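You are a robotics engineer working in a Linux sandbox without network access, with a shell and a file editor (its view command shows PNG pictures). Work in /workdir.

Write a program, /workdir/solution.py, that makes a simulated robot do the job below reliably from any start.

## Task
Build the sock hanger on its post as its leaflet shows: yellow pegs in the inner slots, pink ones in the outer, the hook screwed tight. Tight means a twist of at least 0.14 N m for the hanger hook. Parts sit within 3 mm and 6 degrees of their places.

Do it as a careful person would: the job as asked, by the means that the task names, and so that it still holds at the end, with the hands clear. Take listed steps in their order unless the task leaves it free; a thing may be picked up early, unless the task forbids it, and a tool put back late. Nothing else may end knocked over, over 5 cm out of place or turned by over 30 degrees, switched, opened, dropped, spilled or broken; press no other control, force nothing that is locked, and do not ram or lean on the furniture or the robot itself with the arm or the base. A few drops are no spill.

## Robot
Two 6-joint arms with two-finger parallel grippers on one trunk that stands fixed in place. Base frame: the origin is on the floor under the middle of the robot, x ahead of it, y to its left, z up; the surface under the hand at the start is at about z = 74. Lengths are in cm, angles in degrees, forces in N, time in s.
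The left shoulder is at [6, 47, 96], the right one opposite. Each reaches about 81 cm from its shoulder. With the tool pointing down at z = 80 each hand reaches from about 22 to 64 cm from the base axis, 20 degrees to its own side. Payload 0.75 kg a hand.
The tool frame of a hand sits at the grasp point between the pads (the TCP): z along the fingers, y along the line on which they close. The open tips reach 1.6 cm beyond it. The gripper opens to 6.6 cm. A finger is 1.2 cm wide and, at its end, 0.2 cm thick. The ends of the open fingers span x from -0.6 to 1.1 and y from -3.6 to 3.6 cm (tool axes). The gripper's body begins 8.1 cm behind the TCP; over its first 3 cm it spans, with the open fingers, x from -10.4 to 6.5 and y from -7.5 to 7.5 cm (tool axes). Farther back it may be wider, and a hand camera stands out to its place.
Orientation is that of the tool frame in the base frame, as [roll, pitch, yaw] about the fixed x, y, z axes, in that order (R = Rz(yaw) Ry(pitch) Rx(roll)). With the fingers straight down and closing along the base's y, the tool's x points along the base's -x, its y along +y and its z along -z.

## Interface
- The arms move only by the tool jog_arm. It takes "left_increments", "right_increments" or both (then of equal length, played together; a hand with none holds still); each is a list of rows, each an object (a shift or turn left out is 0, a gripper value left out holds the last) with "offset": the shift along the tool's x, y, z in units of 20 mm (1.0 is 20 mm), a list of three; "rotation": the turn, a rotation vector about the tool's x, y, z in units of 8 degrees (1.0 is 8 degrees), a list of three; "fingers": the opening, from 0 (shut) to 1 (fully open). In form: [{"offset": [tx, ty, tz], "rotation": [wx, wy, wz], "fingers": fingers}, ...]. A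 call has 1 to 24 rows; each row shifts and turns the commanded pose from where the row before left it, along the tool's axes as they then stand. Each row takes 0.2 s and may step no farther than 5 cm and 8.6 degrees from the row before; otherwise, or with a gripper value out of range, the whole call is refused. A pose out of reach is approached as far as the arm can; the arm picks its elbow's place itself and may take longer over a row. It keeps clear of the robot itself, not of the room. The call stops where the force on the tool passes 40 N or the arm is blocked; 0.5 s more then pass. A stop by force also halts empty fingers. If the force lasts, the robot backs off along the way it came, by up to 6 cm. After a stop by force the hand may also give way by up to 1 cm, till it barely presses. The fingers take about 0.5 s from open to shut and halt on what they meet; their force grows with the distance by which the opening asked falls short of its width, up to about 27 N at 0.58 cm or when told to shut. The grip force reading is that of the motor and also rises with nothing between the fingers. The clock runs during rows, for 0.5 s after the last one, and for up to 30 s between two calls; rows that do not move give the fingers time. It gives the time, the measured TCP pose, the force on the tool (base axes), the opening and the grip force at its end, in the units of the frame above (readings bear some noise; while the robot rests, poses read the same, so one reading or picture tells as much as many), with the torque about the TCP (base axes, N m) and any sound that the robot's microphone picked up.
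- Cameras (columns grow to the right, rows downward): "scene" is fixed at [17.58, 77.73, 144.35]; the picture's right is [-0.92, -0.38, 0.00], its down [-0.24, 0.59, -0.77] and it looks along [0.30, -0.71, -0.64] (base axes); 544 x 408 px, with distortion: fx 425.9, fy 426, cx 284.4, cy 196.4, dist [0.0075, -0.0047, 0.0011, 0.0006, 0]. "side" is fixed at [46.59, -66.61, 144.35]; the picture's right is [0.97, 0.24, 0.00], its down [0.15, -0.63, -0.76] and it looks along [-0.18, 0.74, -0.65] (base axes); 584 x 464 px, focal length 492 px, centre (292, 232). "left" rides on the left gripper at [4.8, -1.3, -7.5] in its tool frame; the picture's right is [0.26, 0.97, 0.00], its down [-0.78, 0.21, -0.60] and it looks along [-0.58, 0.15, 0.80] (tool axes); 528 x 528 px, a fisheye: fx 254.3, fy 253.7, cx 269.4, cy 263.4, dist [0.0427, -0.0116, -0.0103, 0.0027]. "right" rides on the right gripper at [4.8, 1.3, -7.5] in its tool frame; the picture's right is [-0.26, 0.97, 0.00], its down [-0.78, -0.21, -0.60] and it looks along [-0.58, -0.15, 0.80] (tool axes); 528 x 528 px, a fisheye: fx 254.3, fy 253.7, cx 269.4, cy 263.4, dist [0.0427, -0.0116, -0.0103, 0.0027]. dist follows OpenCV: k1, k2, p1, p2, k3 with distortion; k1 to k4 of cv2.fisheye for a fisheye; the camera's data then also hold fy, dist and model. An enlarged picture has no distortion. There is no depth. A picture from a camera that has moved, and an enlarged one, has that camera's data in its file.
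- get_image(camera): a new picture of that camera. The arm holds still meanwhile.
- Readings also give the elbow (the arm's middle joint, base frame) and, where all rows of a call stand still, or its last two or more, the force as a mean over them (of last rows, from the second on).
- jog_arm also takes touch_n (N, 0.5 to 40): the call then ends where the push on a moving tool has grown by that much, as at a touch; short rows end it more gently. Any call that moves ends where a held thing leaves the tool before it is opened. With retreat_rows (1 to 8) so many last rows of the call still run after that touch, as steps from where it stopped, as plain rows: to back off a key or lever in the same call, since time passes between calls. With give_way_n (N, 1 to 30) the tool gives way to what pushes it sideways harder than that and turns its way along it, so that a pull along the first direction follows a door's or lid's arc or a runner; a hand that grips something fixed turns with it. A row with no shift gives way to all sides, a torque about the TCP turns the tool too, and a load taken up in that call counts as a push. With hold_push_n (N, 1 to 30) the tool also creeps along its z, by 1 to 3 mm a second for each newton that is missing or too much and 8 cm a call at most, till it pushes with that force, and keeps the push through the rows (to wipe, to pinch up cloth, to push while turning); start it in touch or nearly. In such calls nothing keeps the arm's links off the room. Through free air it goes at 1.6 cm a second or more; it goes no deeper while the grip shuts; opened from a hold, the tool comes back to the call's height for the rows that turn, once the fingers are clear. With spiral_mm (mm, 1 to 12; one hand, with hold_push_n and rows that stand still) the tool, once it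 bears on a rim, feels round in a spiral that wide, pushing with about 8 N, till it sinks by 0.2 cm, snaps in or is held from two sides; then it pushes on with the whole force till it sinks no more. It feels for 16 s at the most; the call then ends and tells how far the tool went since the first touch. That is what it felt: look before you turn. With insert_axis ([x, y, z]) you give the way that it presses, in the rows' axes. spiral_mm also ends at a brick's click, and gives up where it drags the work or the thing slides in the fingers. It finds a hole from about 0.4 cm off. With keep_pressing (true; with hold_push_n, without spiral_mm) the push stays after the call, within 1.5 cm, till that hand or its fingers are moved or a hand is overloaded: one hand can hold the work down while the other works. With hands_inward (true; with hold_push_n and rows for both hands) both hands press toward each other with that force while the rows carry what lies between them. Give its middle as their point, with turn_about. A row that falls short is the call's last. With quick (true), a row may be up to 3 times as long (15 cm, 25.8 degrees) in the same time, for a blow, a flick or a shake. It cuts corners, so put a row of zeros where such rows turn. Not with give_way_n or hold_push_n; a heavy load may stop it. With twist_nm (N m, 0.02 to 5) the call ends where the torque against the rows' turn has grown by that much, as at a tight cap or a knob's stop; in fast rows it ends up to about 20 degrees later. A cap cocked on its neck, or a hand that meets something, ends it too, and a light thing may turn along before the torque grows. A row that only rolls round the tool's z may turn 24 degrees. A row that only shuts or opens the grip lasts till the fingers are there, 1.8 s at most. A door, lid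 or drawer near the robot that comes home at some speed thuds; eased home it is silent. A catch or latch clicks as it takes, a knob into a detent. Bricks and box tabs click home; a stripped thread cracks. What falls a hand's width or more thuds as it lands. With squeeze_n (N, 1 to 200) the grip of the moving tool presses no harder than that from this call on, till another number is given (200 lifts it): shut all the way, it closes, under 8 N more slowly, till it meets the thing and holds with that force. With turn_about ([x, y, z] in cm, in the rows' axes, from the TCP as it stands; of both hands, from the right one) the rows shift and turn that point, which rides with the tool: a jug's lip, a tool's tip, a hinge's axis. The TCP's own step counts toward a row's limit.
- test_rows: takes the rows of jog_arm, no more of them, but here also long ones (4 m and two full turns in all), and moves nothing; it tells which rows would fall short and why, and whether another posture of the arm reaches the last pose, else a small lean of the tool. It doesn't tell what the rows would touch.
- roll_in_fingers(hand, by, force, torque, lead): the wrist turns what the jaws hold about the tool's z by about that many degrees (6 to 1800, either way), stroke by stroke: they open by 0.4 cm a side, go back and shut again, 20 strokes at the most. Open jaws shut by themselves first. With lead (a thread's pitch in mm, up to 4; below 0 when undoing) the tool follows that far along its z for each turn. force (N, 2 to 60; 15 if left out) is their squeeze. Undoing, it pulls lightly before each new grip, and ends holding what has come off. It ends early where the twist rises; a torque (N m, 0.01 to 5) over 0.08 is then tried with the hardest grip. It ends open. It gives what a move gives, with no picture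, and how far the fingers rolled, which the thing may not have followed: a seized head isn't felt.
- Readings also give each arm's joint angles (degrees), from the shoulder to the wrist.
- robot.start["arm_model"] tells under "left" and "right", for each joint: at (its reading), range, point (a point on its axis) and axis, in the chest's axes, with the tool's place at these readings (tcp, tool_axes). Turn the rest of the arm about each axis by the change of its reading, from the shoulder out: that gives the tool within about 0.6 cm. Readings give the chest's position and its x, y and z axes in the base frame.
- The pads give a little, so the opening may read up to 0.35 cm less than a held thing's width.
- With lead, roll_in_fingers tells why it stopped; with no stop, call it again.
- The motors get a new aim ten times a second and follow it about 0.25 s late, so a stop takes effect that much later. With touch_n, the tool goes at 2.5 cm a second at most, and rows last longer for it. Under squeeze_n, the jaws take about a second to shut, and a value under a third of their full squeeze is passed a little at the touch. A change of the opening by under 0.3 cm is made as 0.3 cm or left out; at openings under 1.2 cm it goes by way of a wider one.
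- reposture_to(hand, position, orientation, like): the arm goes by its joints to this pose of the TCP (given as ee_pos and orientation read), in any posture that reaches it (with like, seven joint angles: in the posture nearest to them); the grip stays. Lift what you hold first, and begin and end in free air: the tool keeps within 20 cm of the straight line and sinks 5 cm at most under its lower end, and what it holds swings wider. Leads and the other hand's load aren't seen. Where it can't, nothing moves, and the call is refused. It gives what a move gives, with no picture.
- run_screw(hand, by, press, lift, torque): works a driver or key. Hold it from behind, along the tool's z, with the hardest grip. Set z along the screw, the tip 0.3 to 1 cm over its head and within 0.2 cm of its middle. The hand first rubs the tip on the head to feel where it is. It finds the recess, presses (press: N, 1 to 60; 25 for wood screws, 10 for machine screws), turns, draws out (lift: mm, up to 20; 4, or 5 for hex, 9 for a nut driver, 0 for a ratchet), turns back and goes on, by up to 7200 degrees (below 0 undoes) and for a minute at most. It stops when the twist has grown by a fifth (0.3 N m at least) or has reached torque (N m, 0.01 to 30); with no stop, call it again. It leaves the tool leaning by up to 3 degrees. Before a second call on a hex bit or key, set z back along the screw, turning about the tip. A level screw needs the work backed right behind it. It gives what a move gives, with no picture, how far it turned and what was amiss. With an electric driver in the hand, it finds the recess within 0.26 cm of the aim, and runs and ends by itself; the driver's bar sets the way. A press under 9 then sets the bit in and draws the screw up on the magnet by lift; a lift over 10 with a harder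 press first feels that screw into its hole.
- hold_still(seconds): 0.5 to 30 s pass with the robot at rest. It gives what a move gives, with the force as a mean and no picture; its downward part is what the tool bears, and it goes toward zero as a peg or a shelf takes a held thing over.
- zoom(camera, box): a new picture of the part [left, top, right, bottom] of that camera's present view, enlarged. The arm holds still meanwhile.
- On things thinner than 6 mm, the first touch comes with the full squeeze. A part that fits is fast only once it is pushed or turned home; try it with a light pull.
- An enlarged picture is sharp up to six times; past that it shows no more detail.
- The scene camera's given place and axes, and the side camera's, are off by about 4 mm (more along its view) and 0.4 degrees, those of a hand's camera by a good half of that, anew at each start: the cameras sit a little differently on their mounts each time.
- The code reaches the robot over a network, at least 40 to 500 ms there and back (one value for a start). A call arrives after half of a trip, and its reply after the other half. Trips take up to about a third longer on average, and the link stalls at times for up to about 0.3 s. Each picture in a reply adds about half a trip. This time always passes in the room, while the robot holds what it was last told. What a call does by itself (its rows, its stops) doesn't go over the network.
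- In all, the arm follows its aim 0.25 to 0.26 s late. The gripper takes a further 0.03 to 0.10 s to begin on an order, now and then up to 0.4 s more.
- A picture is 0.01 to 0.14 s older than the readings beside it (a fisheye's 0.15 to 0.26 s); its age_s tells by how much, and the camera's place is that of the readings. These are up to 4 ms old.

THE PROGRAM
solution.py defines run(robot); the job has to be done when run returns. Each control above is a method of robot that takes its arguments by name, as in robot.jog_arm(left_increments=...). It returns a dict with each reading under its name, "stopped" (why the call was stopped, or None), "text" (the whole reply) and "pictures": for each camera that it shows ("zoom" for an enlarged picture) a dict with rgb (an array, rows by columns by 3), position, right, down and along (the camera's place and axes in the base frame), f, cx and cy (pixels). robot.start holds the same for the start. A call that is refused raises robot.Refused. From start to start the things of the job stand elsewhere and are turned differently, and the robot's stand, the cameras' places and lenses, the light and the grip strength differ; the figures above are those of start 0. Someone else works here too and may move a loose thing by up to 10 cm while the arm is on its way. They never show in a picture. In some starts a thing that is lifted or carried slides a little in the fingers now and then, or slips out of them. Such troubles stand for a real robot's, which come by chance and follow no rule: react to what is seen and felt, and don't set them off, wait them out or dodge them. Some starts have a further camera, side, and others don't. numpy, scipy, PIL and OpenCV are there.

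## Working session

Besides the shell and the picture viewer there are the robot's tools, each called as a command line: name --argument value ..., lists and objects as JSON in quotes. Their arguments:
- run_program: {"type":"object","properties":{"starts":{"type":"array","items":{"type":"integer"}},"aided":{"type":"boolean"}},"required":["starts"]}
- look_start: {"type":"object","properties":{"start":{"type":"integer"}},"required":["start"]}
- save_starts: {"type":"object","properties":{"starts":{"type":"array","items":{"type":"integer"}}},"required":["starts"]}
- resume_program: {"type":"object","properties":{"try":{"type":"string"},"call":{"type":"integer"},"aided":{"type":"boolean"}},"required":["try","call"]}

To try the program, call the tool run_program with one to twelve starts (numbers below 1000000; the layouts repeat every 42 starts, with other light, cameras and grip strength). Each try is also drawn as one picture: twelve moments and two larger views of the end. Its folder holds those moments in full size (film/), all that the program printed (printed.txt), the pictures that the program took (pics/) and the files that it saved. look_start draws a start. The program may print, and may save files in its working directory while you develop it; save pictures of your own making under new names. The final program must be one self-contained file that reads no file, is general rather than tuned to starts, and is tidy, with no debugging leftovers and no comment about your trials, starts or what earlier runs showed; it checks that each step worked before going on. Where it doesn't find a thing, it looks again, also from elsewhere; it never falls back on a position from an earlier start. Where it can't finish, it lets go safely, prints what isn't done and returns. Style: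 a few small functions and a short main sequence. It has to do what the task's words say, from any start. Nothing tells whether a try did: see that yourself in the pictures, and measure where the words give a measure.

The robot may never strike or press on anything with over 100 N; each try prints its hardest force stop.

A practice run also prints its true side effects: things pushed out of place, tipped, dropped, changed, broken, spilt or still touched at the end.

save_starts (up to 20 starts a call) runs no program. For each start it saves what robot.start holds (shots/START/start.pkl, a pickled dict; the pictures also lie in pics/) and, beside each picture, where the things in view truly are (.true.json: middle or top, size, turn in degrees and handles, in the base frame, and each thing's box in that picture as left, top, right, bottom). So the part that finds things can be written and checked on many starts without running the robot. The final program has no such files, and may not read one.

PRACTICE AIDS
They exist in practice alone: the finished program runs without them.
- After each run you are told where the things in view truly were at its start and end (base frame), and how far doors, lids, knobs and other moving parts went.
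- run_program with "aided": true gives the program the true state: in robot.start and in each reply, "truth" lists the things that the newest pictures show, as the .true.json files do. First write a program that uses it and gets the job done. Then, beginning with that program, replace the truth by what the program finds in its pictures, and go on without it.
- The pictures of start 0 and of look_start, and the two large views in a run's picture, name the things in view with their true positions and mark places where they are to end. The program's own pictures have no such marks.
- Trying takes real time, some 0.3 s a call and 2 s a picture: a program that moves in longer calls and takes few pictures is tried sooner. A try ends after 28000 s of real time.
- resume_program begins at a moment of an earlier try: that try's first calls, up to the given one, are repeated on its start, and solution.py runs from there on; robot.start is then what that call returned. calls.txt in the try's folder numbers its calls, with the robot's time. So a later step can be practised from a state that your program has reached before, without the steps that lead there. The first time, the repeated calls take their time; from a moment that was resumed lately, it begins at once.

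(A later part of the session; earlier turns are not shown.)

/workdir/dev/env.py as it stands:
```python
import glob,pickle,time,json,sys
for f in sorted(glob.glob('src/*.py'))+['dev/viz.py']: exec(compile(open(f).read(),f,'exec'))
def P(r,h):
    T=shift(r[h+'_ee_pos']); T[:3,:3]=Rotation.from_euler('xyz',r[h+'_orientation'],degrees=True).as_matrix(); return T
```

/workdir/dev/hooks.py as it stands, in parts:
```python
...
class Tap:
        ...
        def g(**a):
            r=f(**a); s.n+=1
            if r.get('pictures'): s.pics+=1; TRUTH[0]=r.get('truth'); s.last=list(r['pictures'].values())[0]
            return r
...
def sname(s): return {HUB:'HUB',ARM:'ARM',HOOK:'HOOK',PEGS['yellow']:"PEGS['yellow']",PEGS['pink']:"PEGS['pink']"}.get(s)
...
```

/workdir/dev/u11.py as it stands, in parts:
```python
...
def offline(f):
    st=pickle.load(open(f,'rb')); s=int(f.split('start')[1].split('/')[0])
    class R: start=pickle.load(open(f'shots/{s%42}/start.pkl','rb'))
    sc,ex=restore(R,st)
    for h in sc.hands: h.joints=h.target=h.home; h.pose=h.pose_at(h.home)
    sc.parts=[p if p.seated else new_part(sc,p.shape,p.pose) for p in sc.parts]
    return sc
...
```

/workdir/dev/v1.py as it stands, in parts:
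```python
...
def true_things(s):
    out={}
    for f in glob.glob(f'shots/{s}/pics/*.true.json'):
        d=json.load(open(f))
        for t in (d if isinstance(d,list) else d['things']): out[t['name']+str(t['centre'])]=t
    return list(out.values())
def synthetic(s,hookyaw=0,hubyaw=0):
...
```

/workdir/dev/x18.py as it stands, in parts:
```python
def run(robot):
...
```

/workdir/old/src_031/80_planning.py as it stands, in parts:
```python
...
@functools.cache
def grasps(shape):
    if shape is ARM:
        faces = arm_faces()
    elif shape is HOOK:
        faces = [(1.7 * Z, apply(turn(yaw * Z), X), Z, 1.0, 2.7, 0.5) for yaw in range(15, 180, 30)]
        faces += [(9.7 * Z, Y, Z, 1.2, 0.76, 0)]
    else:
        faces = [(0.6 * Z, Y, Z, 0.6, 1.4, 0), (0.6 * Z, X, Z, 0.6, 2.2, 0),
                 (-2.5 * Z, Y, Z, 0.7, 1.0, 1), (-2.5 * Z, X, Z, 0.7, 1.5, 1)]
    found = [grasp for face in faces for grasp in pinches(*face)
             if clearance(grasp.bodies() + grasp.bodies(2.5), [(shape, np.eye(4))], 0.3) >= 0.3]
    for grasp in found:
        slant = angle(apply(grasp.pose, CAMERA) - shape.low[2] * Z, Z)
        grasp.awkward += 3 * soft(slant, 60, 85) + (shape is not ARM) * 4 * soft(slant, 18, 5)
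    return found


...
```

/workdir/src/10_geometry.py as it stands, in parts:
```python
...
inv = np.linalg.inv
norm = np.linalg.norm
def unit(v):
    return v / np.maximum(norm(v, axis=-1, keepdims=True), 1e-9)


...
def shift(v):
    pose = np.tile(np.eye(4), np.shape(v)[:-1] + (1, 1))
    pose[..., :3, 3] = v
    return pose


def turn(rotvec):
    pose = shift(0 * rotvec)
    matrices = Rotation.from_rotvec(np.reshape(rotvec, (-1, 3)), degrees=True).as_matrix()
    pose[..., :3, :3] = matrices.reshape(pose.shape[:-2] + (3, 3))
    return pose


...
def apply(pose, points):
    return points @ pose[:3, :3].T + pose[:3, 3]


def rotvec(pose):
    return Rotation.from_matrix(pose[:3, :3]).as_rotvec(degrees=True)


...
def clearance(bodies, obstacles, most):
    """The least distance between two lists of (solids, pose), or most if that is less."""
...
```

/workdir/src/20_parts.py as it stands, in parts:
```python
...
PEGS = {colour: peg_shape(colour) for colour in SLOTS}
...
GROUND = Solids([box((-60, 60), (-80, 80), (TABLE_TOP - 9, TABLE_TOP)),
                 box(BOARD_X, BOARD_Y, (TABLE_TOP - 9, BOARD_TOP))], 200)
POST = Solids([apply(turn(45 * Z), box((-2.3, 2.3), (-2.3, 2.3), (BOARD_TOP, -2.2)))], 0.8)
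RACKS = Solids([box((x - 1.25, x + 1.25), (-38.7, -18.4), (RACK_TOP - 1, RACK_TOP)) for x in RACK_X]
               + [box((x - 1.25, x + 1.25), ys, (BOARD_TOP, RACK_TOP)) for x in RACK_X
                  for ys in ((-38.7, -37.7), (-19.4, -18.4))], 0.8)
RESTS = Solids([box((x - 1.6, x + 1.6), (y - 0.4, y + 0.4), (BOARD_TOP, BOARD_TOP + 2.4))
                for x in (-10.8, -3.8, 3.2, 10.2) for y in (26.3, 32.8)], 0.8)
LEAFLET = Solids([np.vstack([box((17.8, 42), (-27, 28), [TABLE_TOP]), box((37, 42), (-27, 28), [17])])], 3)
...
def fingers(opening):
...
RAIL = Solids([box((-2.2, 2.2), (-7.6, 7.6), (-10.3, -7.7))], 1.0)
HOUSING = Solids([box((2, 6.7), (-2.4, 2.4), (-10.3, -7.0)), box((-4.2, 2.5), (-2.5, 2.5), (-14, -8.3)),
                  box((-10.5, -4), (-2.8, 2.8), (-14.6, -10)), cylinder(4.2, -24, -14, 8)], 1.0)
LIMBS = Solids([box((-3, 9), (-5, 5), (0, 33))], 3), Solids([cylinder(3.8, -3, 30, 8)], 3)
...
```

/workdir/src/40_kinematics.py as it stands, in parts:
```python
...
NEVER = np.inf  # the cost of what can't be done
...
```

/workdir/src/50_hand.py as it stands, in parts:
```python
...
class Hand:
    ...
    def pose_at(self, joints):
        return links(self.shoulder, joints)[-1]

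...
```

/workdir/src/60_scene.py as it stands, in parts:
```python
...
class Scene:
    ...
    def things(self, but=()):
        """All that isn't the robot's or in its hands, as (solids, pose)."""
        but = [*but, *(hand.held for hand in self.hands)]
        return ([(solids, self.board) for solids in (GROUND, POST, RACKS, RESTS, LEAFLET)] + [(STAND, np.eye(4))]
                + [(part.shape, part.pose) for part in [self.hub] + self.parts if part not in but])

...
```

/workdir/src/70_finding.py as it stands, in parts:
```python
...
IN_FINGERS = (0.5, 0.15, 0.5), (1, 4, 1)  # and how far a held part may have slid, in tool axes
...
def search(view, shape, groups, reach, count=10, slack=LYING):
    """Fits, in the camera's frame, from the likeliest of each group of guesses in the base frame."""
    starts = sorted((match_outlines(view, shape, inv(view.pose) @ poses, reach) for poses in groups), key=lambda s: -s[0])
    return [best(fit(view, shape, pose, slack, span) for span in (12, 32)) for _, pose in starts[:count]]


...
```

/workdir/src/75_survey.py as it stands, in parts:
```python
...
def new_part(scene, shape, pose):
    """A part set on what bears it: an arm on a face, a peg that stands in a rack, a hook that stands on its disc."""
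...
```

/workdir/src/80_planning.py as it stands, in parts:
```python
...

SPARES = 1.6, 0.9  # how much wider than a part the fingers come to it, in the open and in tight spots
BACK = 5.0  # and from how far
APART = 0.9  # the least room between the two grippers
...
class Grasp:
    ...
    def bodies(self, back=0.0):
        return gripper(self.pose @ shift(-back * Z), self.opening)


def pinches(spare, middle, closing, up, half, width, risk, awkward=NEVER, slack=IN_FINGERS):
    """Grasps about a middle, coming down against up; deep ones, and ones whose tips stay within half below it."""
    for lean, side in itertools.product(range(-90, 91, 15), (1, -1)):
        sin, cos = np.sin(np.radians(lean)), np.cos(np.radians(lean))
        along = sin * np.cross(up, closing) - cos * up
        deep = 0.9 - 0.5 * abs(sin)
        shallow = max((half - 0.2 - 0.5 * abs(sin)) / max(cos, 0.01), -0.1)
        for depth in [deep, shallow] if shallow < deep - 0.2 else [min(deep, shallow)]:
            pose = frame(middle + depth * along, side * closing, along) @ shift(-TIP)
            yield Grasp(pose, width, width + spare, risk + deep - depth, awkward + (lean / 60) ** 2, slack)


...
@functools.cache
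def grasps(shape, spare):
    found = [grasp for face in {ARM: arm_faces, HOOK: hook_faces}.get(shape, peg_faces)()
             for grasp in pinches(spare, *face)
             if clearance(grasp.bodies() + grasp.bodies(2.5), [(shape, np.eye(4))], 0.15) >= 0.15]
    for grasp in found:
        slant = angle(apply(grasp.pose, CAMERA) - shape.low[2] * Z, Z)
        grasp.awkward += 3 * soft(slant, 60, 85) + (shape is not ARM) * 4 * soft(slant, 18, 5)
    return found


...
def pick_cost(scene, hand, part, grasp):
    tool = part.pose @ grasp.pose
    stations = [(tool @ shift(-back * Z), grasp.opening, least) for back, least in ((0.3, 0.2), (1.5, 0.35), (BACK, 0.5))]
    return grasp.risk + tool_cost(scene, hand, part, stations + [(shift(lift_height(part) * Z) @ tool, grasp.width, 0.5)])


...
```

View /workdir/a.png

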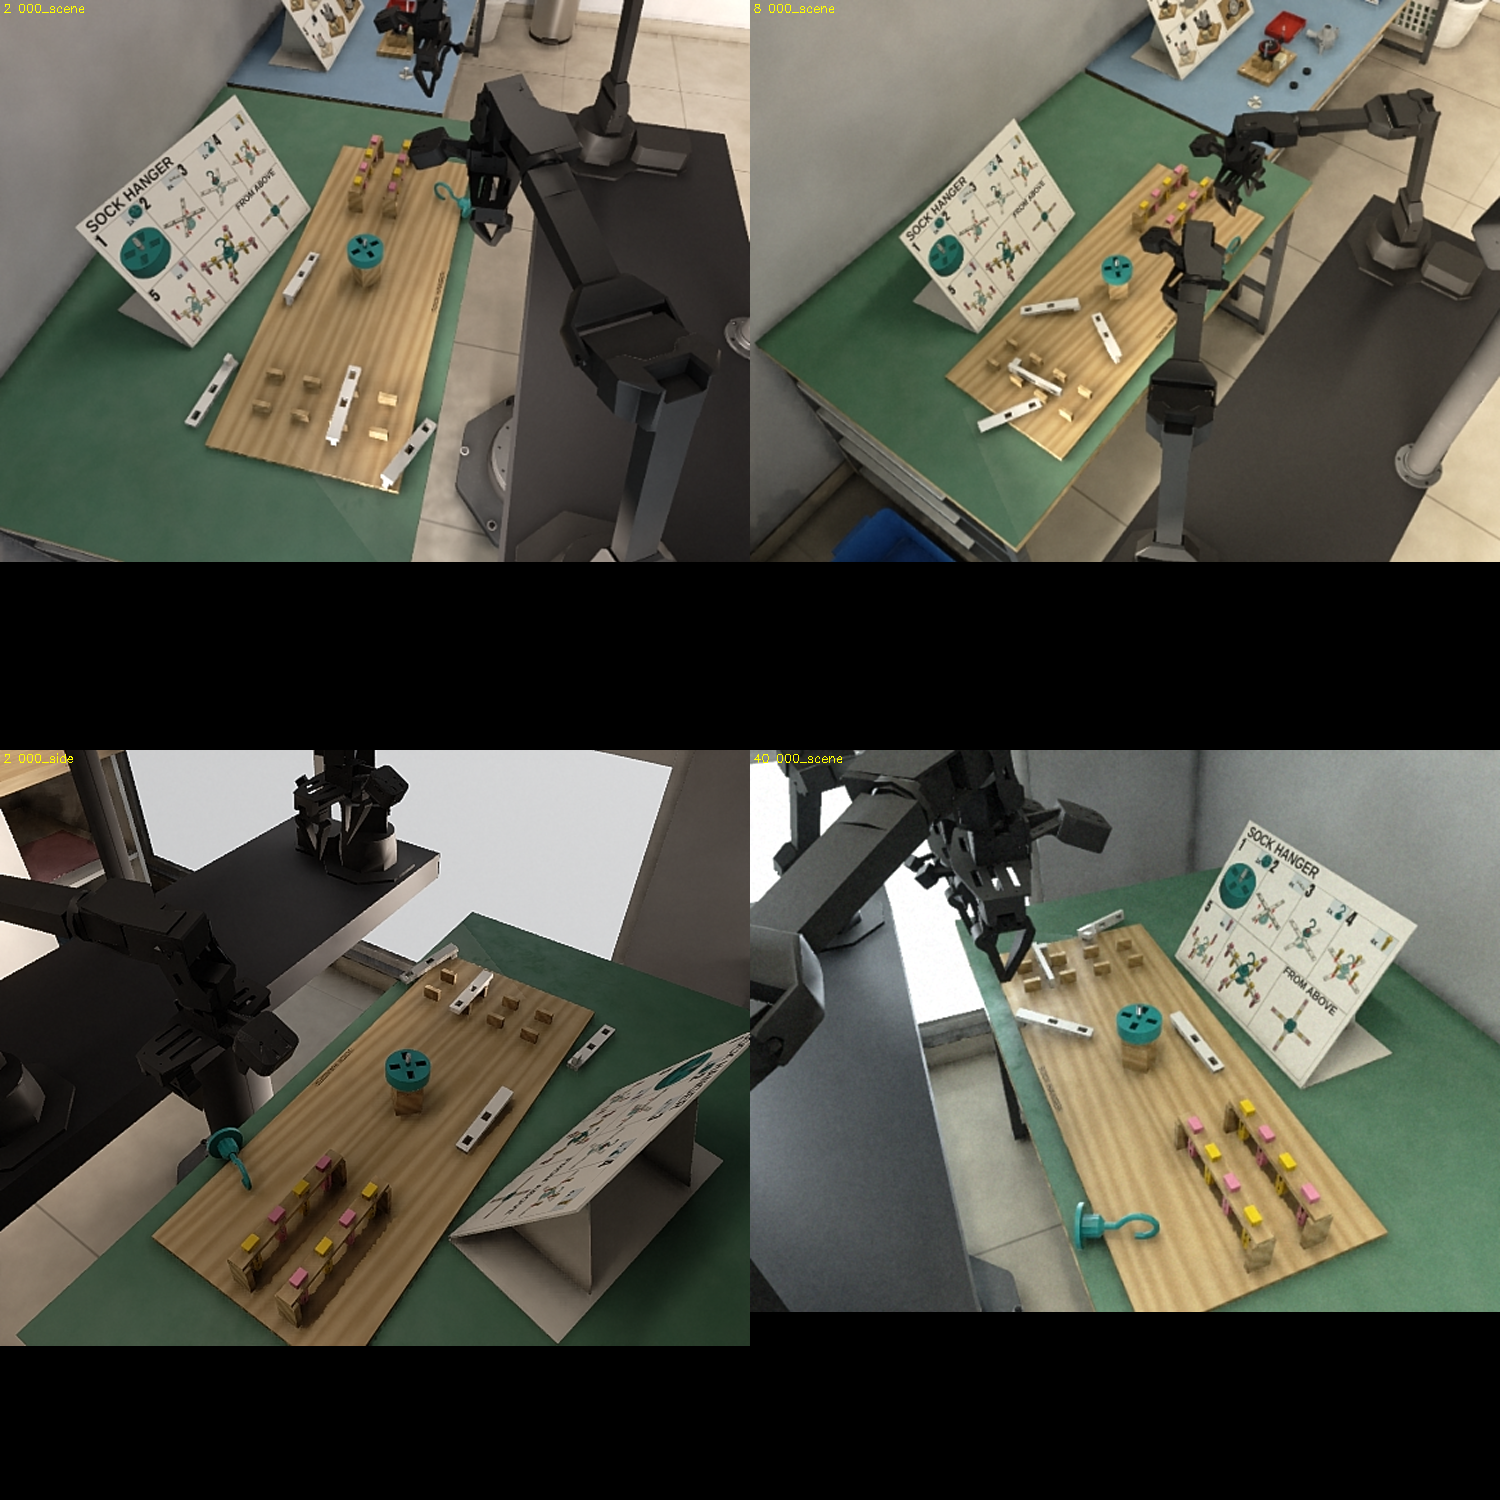

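```bash
cd /workdir && python - <<'E'
import re
def sub(f,a,b,n=1):
    s=open(f).read(); assert s.count(a)>=1,(f,a); open(f,'w').write(s.replace(a,b) if n==0 else s.replace(a,b,n))
open('dev/ed.py','w').write('''def sub(f,a,b,n=1):
    f='/workdir/src/'+[x for x in __import__('os').listdir('/workdir/src') if x.startswith(f)][0] if f[0].isdigit() else f
    s=open(f).read(); assert s.count(a)>=1,(f,a); open(f,'w').write(s.replace(a,b) if n==0 else s.replace(a,b,n))
''')
E
cat > dev/v3.py <<'E'
# picks for the far arms of all layouts, from the truth
exec(open('dev/v1.py').read())
def arm_poses(t):
    rolls=[(90,0),(-90,0)] if abs(t['tilt']-90)<20 else [(180,180-t['tilt'])] if t['tilt']>150 else [(0,t['tilt'])]
    return [shift(t['centre'])@turn(t['yaw']*Z)@turn(p*Y)@turn(r*X)@shift(-ARM.middle) for r,p in rolls]
def loose_scene(s):
    sc=synthetic(s); sc.parts=[p for p in sc.parts if not p.seated]; arms=[t for t in true_things(s) if 'arm' in t['name']]
    sc.parts+=[new_part(sc,ARM,arm_poses(t)[0]) for t in arms]; return sc,list(zip(sc.parts[-len(arms):],arms))
if sys.argv[0].endswith('v3.py'):
  for s in eval(sys.argv[1]):
    sc,arms=loose_scene(s); row=[]
    for p,t in arms:
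        for pose in arm_poses(t):
            p.pose=new_part(sc,ARM,pose).pose
            c=sorted((c,h.name[0],g.risk) for h in sc.hands for g in grasps(ARM) if (c:=pick_cost(sc,h,p,g))<NEVER)
            if not c or c[0][0]>2: row.append('%s t%d n%d %s'%(t['centre'][:2],t['tilt'],len(c),'%.1f %s r%.1f'%c[0] if c else 'NONE'))
    if row or len(arms)<4: print(s,len(arms),' | '.join(row),flush=True)
E
python - <<'E'
exec(open('/workdir/dev/ed.py').read())
sub('80','''SPARES = 1.6, 0.9  # how much wider than a part the fingers come to it, in the open and in tight spots
''','''SPARES = (1.6, 0), (0.9, 2)  # how much wider than a part the fingers come to it, with the risk of that
''')
sub('80','''def pinches(spare, middle, closing, up, half, width, risk, awkward=NEVER, slack=IN_FINGERS):
    """Grasps about a middle, coming down against up; deep ones, and ones whose tips stay within half below it."""
    for lean, side in itertools.product(range(-90, 91, 15), (1, -1)):
''','''def pinches(step, middle, closing, up, half, width, risk, awkward=NEVER, slack=IN_FINGERS):
    """Grasps about a middle, coming down against up; deep ones, and ones whose tips stay within half below it."""
    for lean, side, (spare, tight) in itertools.product(np.arange(-90, 91, step), (1, -1), SPARES):
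''')
sub('80','''risk + deep - depth, awkward''','''risk + tight + deep - depth, awkward''')
sub('80','''def grasps(shape, spare):''','''def grasps(shape):''')
sub('80','''for grasp in pinches(spare, *face)''','''for grasp in pinches(7.5 if shape in PEGS.values() else 15, *face)''')
E
time python dev/v3.py "range(42)"
```

```text
2 4 [70.6, 27.5] t180 n0 NONE | [63.1, -0.3] t9 n0 NONE
8 4 [55.2, 25.3] t90 n11 3.0 l r1.7 | [64.6, 9.7] t9 n0 NONE
10 4 [69.9, 28.2] t90 n18 3.1 l r1.0 | [69.9, 28.2] t90 n14 4.1 l r3.6
24 4 [66.6, 41.8] t180 n0 NONE
26 4 [54.0, 3.9] t9 n41 3.1 l r3.1
40 4 [60.3, -4.3] t9 n8 3.4 l r3.1
real	7m21.184s
user	7m17.908s
sys	0m0.191s
```

```bash
cd /workdir && for s in 7 9; do python - <<E
import re,collections
c=collections.Counter(); n=collections.Counter()
for l in open('runs/033_start$s/log.txt'):
    m=re.search(r'STEP (\w+) .*cpu ([\d.]+)',l)
    if m: c[m[1]]+=float(m[2]); n[m[1]]+=1
print({k:(n[k],round(v)) for k,v in c.items()})
E
done; ls -la --time-style=full-iso runs/033_start7/state_* | awk '{print $7,$9}' | sort | sed -n '1p;$p'; cat runs/032_start*/printed.txt | head; nproc
```

```text
{'survey': (10, 158), 'choose': (31, 87), 'recover': (8, 82), 'pick_up': (13, 26), 'put_down': (1, 0), 'enter': (12, 35), 'push': (12, 8), 'inspect': (12, 13), 'insert': (12, 67), 'hand_over': (3, 10), 'stroke': (7, 4), 'screw': (1, 5)}
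{'survey': (11, 114), 'choose': (21, 74), 'pick_up': (9, 16), 'put_down': (1, 0), 'enter': (8, 18), 'push': (8, 7), 'inspect': (8, 7), 'insert': (8, 40), 'stroke': (7, 4), 'screw': (1, 4), 'recover': (9, 42), 'hand_over': (1, 2)}
17:12:44.616031704 runs/033_start7/state_95.pkl
17:36:18.652948111 runs/033_start7/state_781.pkl
EXC Trouble("the hook doesn't get tight") 4100 cpu 257 real 964
EXC Trouble('no arm can be brought to its place') 3000 cpu 112 real 463
EXC Trouble("the hook doesn't get tight") 4100 cpu 313 real 1749
2
```

```bash
cd /workdir && cat > dev/v4.py <<'E'
exec(open('dev/v3.py').read())
import cProfile,pstats
sc,arms=loose_scene(3); t0=time.time(); G=grasps(ARM); print(len(G),time.time()-t0,[len(s.rim) for s in (fingers(3.8),RAIL,HOUSING,*LIMBS,ARM,HOOK,HUB,RACKS,RESTS,LEAFLET,GROUND,POST,PEGS['pink'])])
cProfile.run('c=[pick_cost(sc,h,arms[0][0],g) for h in sc.hands for g in G]','/tmp/prof'); print(sum(np.array(c)<NEVER))
pstats.Stats('/tmp/prof').sort_stats('cumtime').print_stats(14)
E
python dev/v4.py | cut -c1-150 | grep -v '^$'
```

```text
2810 1.9759325981140137 [542, 126, 451, 114, 98, 364, 524, 461, 474, 268, 209, 1, 106, 151]
174
Tue Dec 29 18:07:24 2026    /tmp/prof
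         3662376 function calls in 4.010 seconds
   Ordered by: cumulative time
   List reduced from 171 to 14 due to restriction <14>
   ncalls  tottime  percall  cumtime  percall filename:lineno(function)
        1    0.000    0.000    4.010    4.010 {built-in method builtins.exec}
        1    0.008    0.008    4.010    4.010 <string>:1(<module>)
     5620    0.092    0.000    4.002    0.001 src/80_planning.py:94(pick_cost)
     5620    0.052    0.000    3.699    0.001 src/80_planning.py:78(tool_cost)
     1079    0.298    0.000    1.480    0.001 src/10_geometry.py:160(clearance)
    45814    0.454    0.000    1.071    0.000 src/10_geometry.py:33(turn)
     5620    0.005    0.000    0.850    0.000 src/50_hand.py:61(joints_for)
     5620    0.274    0.000    0.845    0.000 src/40_kinematics.py:21(solve)
    76926    0.204    0.000    0.780    0.000 src/10_geometry.py:27(shift)
     5620    0.036    0.000    0.731    0.000 src/60_scene.py:31(things)
    28100    0.091    0.000    0.678    0.000 src/60_scene.py:12(board)
     1079    0.004    0.000    0.317    0.000 src/50_hand.py:109(bodies)
```

```bash
cd /workdir && cat dev/seg.sh; python - <<'E'
import re,glob,numpy as np
# error just before the fingers shut, and the number of settle tries
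for f in sorted(glob.glob('runs/033*/log.txt')):
    L=[l for l in open(f)]; out=[]
    J=[(i,l) for i,l in enumerate(L) if re.match(r'\s*[\d.]+ [lr] \d+ ',l)]
    num=lambda l,k:np.array(re.search(k+r' \[([^\]]*)\]',l)[1].split(),float)
    w=lambda l:float(re.search(r' w ([\d.]+)',l)[1])
    for k in range(4,len(J)):
        a,b=J[k-1][1],J[k][1]
        if a.split()[1]==b.split()[1] and b.split()[2]=='1' and w(a)-w(b)>0.5 and w(b)>0.3 and abs(w(b)-0.95)>0.04 and 'twist' not in a and abs(w(b)-3)>0.15:
            seq=[]; j=k-1
            while J[j][1].split()[2]=='3' and len(seq)<3: seq.append(num(J[j][1],'err')); j-=1
            seq.append(num(J[j][1],'err'))
            out.append('%s:'%b.split()[0][:-2]+'>'.join('%.1f/%+.1f'%(np.linalg.norm(e[:2]),e[2]) for e in seq[::-1]))
    print(f[5:15],' '.join(out))
E
```

```text
#!/bin/bash
# usage: seg.sh RUN t0 t1 [exclude] [width]
awk -v a=$2 -v b=$3 '$1+0>=a && $1+0<=b' $1/log.txt | grep -vE "${4:-XXXX}" | sed -e 's/ \+/ /g' -e 's/\[ /[/g' -e 's/ \]/]/g' -e 's/ lag \[[^]]*\]//' | cut -c1-${5:-170}
033_start1 193:0.1/-0.1 226:0.1/-0.1 252:0.1/-0.0 280:0.2/-0.2 311:0.2/+0.1>0.3/+0.1>0.3/+0.1>0.2/-0.0 358:0.2/+0.1 412:0.2/+0.1>0.0/-0.0 454:0.2/-0.1
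033_start4 262:0.1/+0.1 320:0.2/+0.1>0.2/+0.1>0.2/+0.1>0.1/+0.1 355:0.2/-0.1>0.2/-0.2>0.1/-0.2>0.1/-0.1 413:0.0/+0.6>0.0/+0.2 466:0.1/+0.3>0.2/+0.2>0.2/+0.1 499:0.2/-0.5 544:0.3/+0.4>0.2/+0.1>0.1/+0.1 604:0.5/-0.5 624:0.7/-0.1 653:0.3/+0.3>0.2/-0.0 681:0.2/+0.0>0.4/+0.1>0.3/-0.0>0.1/-0.5 715:0.2/+0.0 740:0.2/-0.0 805:0.1/-0.3 815:0.0/+0.1 1061:0.1/-0.0 1118:0.1/+0.1>0.2/+0.1>0.1/-0.0 1173:0.0/+0.4>0.4/+0.3>0.2/+0.1
033_start6 202:0.2/-0.0 224:0.1/+0.2 254:0.1/-0.1 285:0.0/-0.3 319:0.1/-0.0 349:0.2/+0.3 375:0.0/-0.0 409:0.5/-0.3>0.0/-0.1 451:0.1/-0.1 510:0.3/+0.2>0.2/+0.1 552:0.2/-0.1
033_start7 208:0.5/-0.6 243:0.1/+0.5>0.1/+0.1 264:0.4/+0.3 298:0.3/+0.1>0.2/+0.1 345:0.4/+0.2>0.2/+0.1>0.3/+0.1>0.1/-0.0 377:0.1/+0.7>0.1/+0.3>0.1/+0.2>0.0/-0.0 446:0.3/+0.1>0.2/+0.2>0.1/+0.2>0.0/+0.0 482:0.2/+0.6>0.2/+0.5>0.1/+0.6>0.1/+0.6 545:0.2/+0.3>0.2/+0.2>0.1/+0.2 611:0.3/+0.2>0.3/+0.2>0.2/+0.2>0.2/+0.1 864:0.1/+0.4>0.1/+0.3>0.0/-0.1 919:0.1/-0.1 962:0.2/+0.1 1008:0.2/+0.3>0.1/+0.1 1035:0.0/+0.1 1105:0.3/+1.1>0.5/+0.5>0.2/+0.2>0.1/-0.1 1163:0.1/+0.6>0.2/+0.2>0.3/+0.2>0.2/+0.0 1218:0.3/+0.2>0.3/+0.2>0.2/+0.2>0.2/+0.1
033_start9 203:0.2/+0.1>0.3/+0.1>0.3/+0.1>0.0/-0.0 263:0.4/+0.7>0.2/+0.3>0.1/-0.2>0.2/-0.2 309:0.1/-0.0 358:0.1/+0.5>0.0/-0.1 406:0.2/+0.1>0.1/+0.0 465:0.1/+0.1 735:0.1/+0.5>0.1/-0.0 770:0.2/-0.1>0.0/-0.0 827:0.3/-0.2>0.0/-0.2 887:0.4/+1.6>0.4/+0.5>0.3/+0.4>0.1/+0.0 911:0.2/+0.2>0.0/+0.2>0.1/+0.2>0.1/+0.2
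```

```bash
cd /workdir && dev/seg.sh runs/033_start4 196 232 'LOOK' 230; ls runs/033_start4 runs/033_start4/film | head -40
```

```text
 196.4 r 8 q [55. 34. 97. -34. 95. 33.] p [33.66 -27.18 86.78] err [0.05 0.15 -0.09] F [2.4, 3.2, -2.8] [-0.1, 0.01, -0.05] w 4.28 
 197.8 r 4 q [53. 40. 99. -35. 87. 37.] p [34.32 -28.52 81.02] err [0.03 -0.02 0.] F [-0.1, 1.1, 0.6] [-0.05, 0.04, -0.07] w 4.28 
 197.8 locate HOOK n 27 m 0.70 s 1.00 mid [37.08 -31.06 77.59] moved [0.14 0.15 0.05] [-8.5 -8.5 -0.1] 
 213.1 r 6 q [53. 46. 101. -42. 89. 48.] p [34.79 -31.04 78.77] err [0.21 -0.03 0.05] F [0.6, 0.5, 2.5] [0.27, 0.09, -0.03] w 4.28 
 214.3 r 3 q [53. 46. 101. -42. 89. 49.] p [34.77 -31.04 78.8] err [0.19 -0.03 0.07] F [1.6, 3.2, 4.6] [0.68, 0.06, -0.17] w 4.28 
 215.6 r 3 q [53. 46. 101. -42. 89. 49.] p [34.72 -31.08 78.8] err [0.14 -0.07 0.08] F [2.6, 1.6, 4.2] [0.53, 0.0, -0.15] w 4.28 
 215.6 locate HOOK n 15 m 0.69 s 1.00 mid [37.07 -31.06 77.58] moved [-0.01 -0. -0.] [-0.1 -0.2 0.] 
 217.6 r 4 q [53. 46. 102. -43. 87. 49.] p [34.95 -31.1 78.6] err [0.13 1.25 0.52] F [0.5, 9.3, 15.7] [1.69, 0.43, -0.16] w 4.28 
 218.8 r 3 q [53. 46. 102. -43. 87. 50.] p [34.88 -31.16 78.54] err [0.07 1.19 0.46] F [0.4, 13.6, 21.0] [2.61, 0.56, -0.17] w 4.28 
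 220.1 r 3 q [53. 46. 102. -43. 87. 50.] p [34.87 -31.18 78.53] err [0.06 1.17 0.45] F [0.0, 15.2, 26.2] [3.1, 0.64, -0.36] w 4.28 
 221.5 r 3 q [53. 46. 102. -43. 87. 50.] p [34.87 -31.21 78.52] err [0.06 1.14 0.44] F [1.8, 21.9, 32.8] [3.86, 0.87, -0.48] w 4.28 
 223.0 r 1 q [53. 46. 102. -43. 87. 50.] p [34.88 -31.26 78.55] err [0.07 1.09 0.47] F [1.8, 19.6, 34.1] [3.95, 0.81, -0.63] w 0.0 
 223.8 r 1 q [53. 46. 102. -43. 87. 49.] p [34.91 -31.48 78.58] err [0.03 -0.22 0.03] F [0.0, 8.4, 10.8] [1.16, 0.29, -0.07] w 0.0 
 224.8 r 1 q [53. 46. 102. -43. 87. 49.] p [34.92 -31.48 78.57] err [0.04 -0.22 0.02] F [0.5, 9.0, 10.0] [1.35, 0.34, -0.06] w 4.29 
 226.8 r 7 q [55. 46. 97. -39. 94. 45.] p [33.83 -29.17 79.98] err [-0.13 -2.08 -0.76] F [-0.6, -2.2, 1.6] [0.06, -0.04, 0.05] w 4.29 
 226.8 STEP pick_up TROUBLE the fingers missed the hook
 229.0 r 1 q [55. 46. 97. -39. 94. 45.] p [33.82 -29.15 79.98] err [-0.14 -2.07 -0.76] F [-2.5, -3.4, 2.2] [0.04, -0.05, 0.07] w 0.97 
 231.9 r 11 q [26. 8. 101. -0. 82. -2.] p [37.11 -31.91 95.54] err [-0.28 -0.67 -0.84] F [4.1, 2.0, -0.3] [-0.07, 0.09, -0.04] w 0.97 
 231.9 IDENT 49 HOOK m 0.73 s 0.68 [40.73 -33.8 76.] tilt 105 OK true (array([-0.27, -0.6 , -0.5]), 105) cpu 13.1
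 231.9 STEP survey None cpu 14.0
 231.9 STEP recover None cpu 14.0
 231.9 STEP choose HOOK [40.7 -33.8 76.7] | r tip[-0.2 -0.3 1.6] z[-0.5 -0.8 -0.3] x[0.1 0.2 -1.] w2.7 > l tip[-2. -0.7 0.3] z[-0.3 1. 0.] x[-1. -0.3 0.] w0.6 > r tip[0.2 0. 9.] z[0.3 0. -1.] x[-1. 0. -0.3] w0.8 | cost 0.1 seat [3
runs/033_start4:
calls.txt
film
film.png
log.txt
pics
printed.txt
solution.py
state_171.pkl
state_214.pkl
state_251.pkl
state_317.pkl
state_430.pkl
state_465.pkl
state_554.pkl
state_589.pkl
state_631.pkl
state_675.pkl
state_88.pkl

runs/033_start4/film:
00_0s.png
01_43s.png
02_83s.png
03_134s.png
04_213s.png
05_313s.png
06_397s.png
07_545s.png
08_757s.png
09_942s.png
10_1107s.png
11_1296s.png
```

```bash
cd /workdir && cat > /tmp/a.py <<'E'
__name__='x'; exec(open('dev/u11.py').read())
sc=offline('runs/033_start4/state_88.pkl'); h=sc.hands[1]; print('hub',sc.hub.pose[:3,3],rotvec(sc.board),'offsets',h.offsets)
q=np.array([53,46,101.5,-42.5,87.5,49.]); T=h.pose_at(q); print(T)
for name,(s,p) in zip('fingers rail housing upper fore'.split(),h.bodies(q,4.28)):
    print(name,[round(float(clearance([(s,p)],[o],5)),2) for o in sc.things()])
print([sname(p.shape) for p in sc.parts])
F=np.array([1.8,21.9,32.8]); M=np.array([3.86,.87,-.48]); r=np.cross(F,M)/(F@F)*100
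for t in (-6,-3,0,3,6): c=T[:3,3]+r+t*unit(F); print(t,'base',c,'tool',apply(inv(T),c),'board',apply(inv(sc.board),c))
E
python /tmp/a.py; grep -m3 'STEP choose' runs/033_start4/log.txt | cut -c1-200
```

```text
hub [45.13 -4.4  84.49] [ 0.   0.  -0.3] offsets [ 0.46  0.14  0.01 -2.8   1.39  1.21]
[[ -0.91  -0.37   0.18  34.77]
 [ -0.32   0.35  -0.88 -31.26]
 [  0.27  -0.86  -0.43  78.56]
 [  0.     0.     0.     1.  ]]
fingers [0.39, 5.0, 4.8, 5.0, 5.0, 5.0, 5.0, 5.0, 5.0, 0.68, 5.0, 5.0, 5.0, 5.0, 5.0, 5.0, 5.0, 5.0, 5.0, 5.0]
rail [-0.13, 5.0, 5.0, 5.0, 5.0, 5.0, 5.0, 5.0, 5.0, 5.0, 5.0, 5.0, 5.0, 5.0, 5.0, 5.0, 5.0, 5.0, 5.0, 5.0]
housing [2.78, 5.0, 2.12, 5.0, 5.0, 5.0, 5.0, 5.0, 5.0, 5.0, 5.0, 5.0, 5.0, 5.0, 5.0, 5.0, 5.0, 5.0, 3.84, 5.0]
upper [5.0, 5.0, 5.0, 5.0, 5.0, 5.0, 5.0, 5.0, 5.0, 5.0, 5.0, 5.0, 5.0, 5.0, 5.0, 5.0, 5.0, 5.0, 5.0, 5.0]
fore [5.0, 5.0, 5.0, 5.0, 5.0, 5.0, 5.0, 5.0, 5.0, 5.0, 5.0, 5.0, 5.0, 5.0, 5.0, 5.0, 5.0, 5.0, 5.0, 5.0]
['ARM', 'ARM', 'HOOK', "PEGS['yellow']", "PEGS['yellow']", "PEGS['pink']", "PEGS['pink']", 'ARM', 'ARM', "PEGS['yellow']", "PEGS['yellow']", "PEGS['pink']", "PEGS['pink']"]
-6 base [ 31.99 -26.41  68.25] tool [-1.76 11.59 -0.32] board [-13.02 -22.08 -16.24]
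-3 base [ 32.13 -24.74  70.75] tool [-1.74  9.97 -2.85] board [-12.89 -20.41 -13.74]
0 base [ 32.27 -23.08  73.24] tool [-1.72  8.35 -5.37] board [-12.76 -18.75 -11.25]
3 base [ 32.4  -21.41  75.73] tool [-1.71  6.72 -7.9 ] board [-12.64 -17.08  -8.76]
6 base [ 32.54 -19.75  78.22] tool [ -1.69   5.1  -10.42] board [-12.51 -15.42  -6.27]
 181.9 STEP choose HOOK [ 36.9 -31.2  77.5] | r tip[-0.2  0.4  1.5] z[-0.4  0.8 -0.5] x[ 0.2 -0.4 -0.9] w2.7 | cost 3.8 seat [ 34.  -28.3  80. ] entry [1. 0. 0.] cpu 4.7
 231.9 STEP choose HOOK [ 40.7 -33.8  76.7] | r tip[-0.2 -0.3  1.6] z[-0.5 -0.8 -0.3] x[ 0.1  0.2 -1. ] w2.7 > l tip[-2.  -0.7  0.3] z[-0.3  1.   0. ] x[-1.  -0.3  0. ] w0.6 > r tip[0.2 0.  9. ] z[ 0.
 264.9 STEP choose HOOK [ 40.7 -33.7  80.5] | r tip[-0.1 -0.2  1.6] z[-0.5 -0.8 -0.3] x[ 0.1  0.2 -1. ] w2.7 > l tip[ 0.4 -2.1  0.3] z[1.  0.3 0. ] x[ 0.3 -1.   0. ] w0.6 > r tip[-0.2  0.   9. ] z[-0.
```

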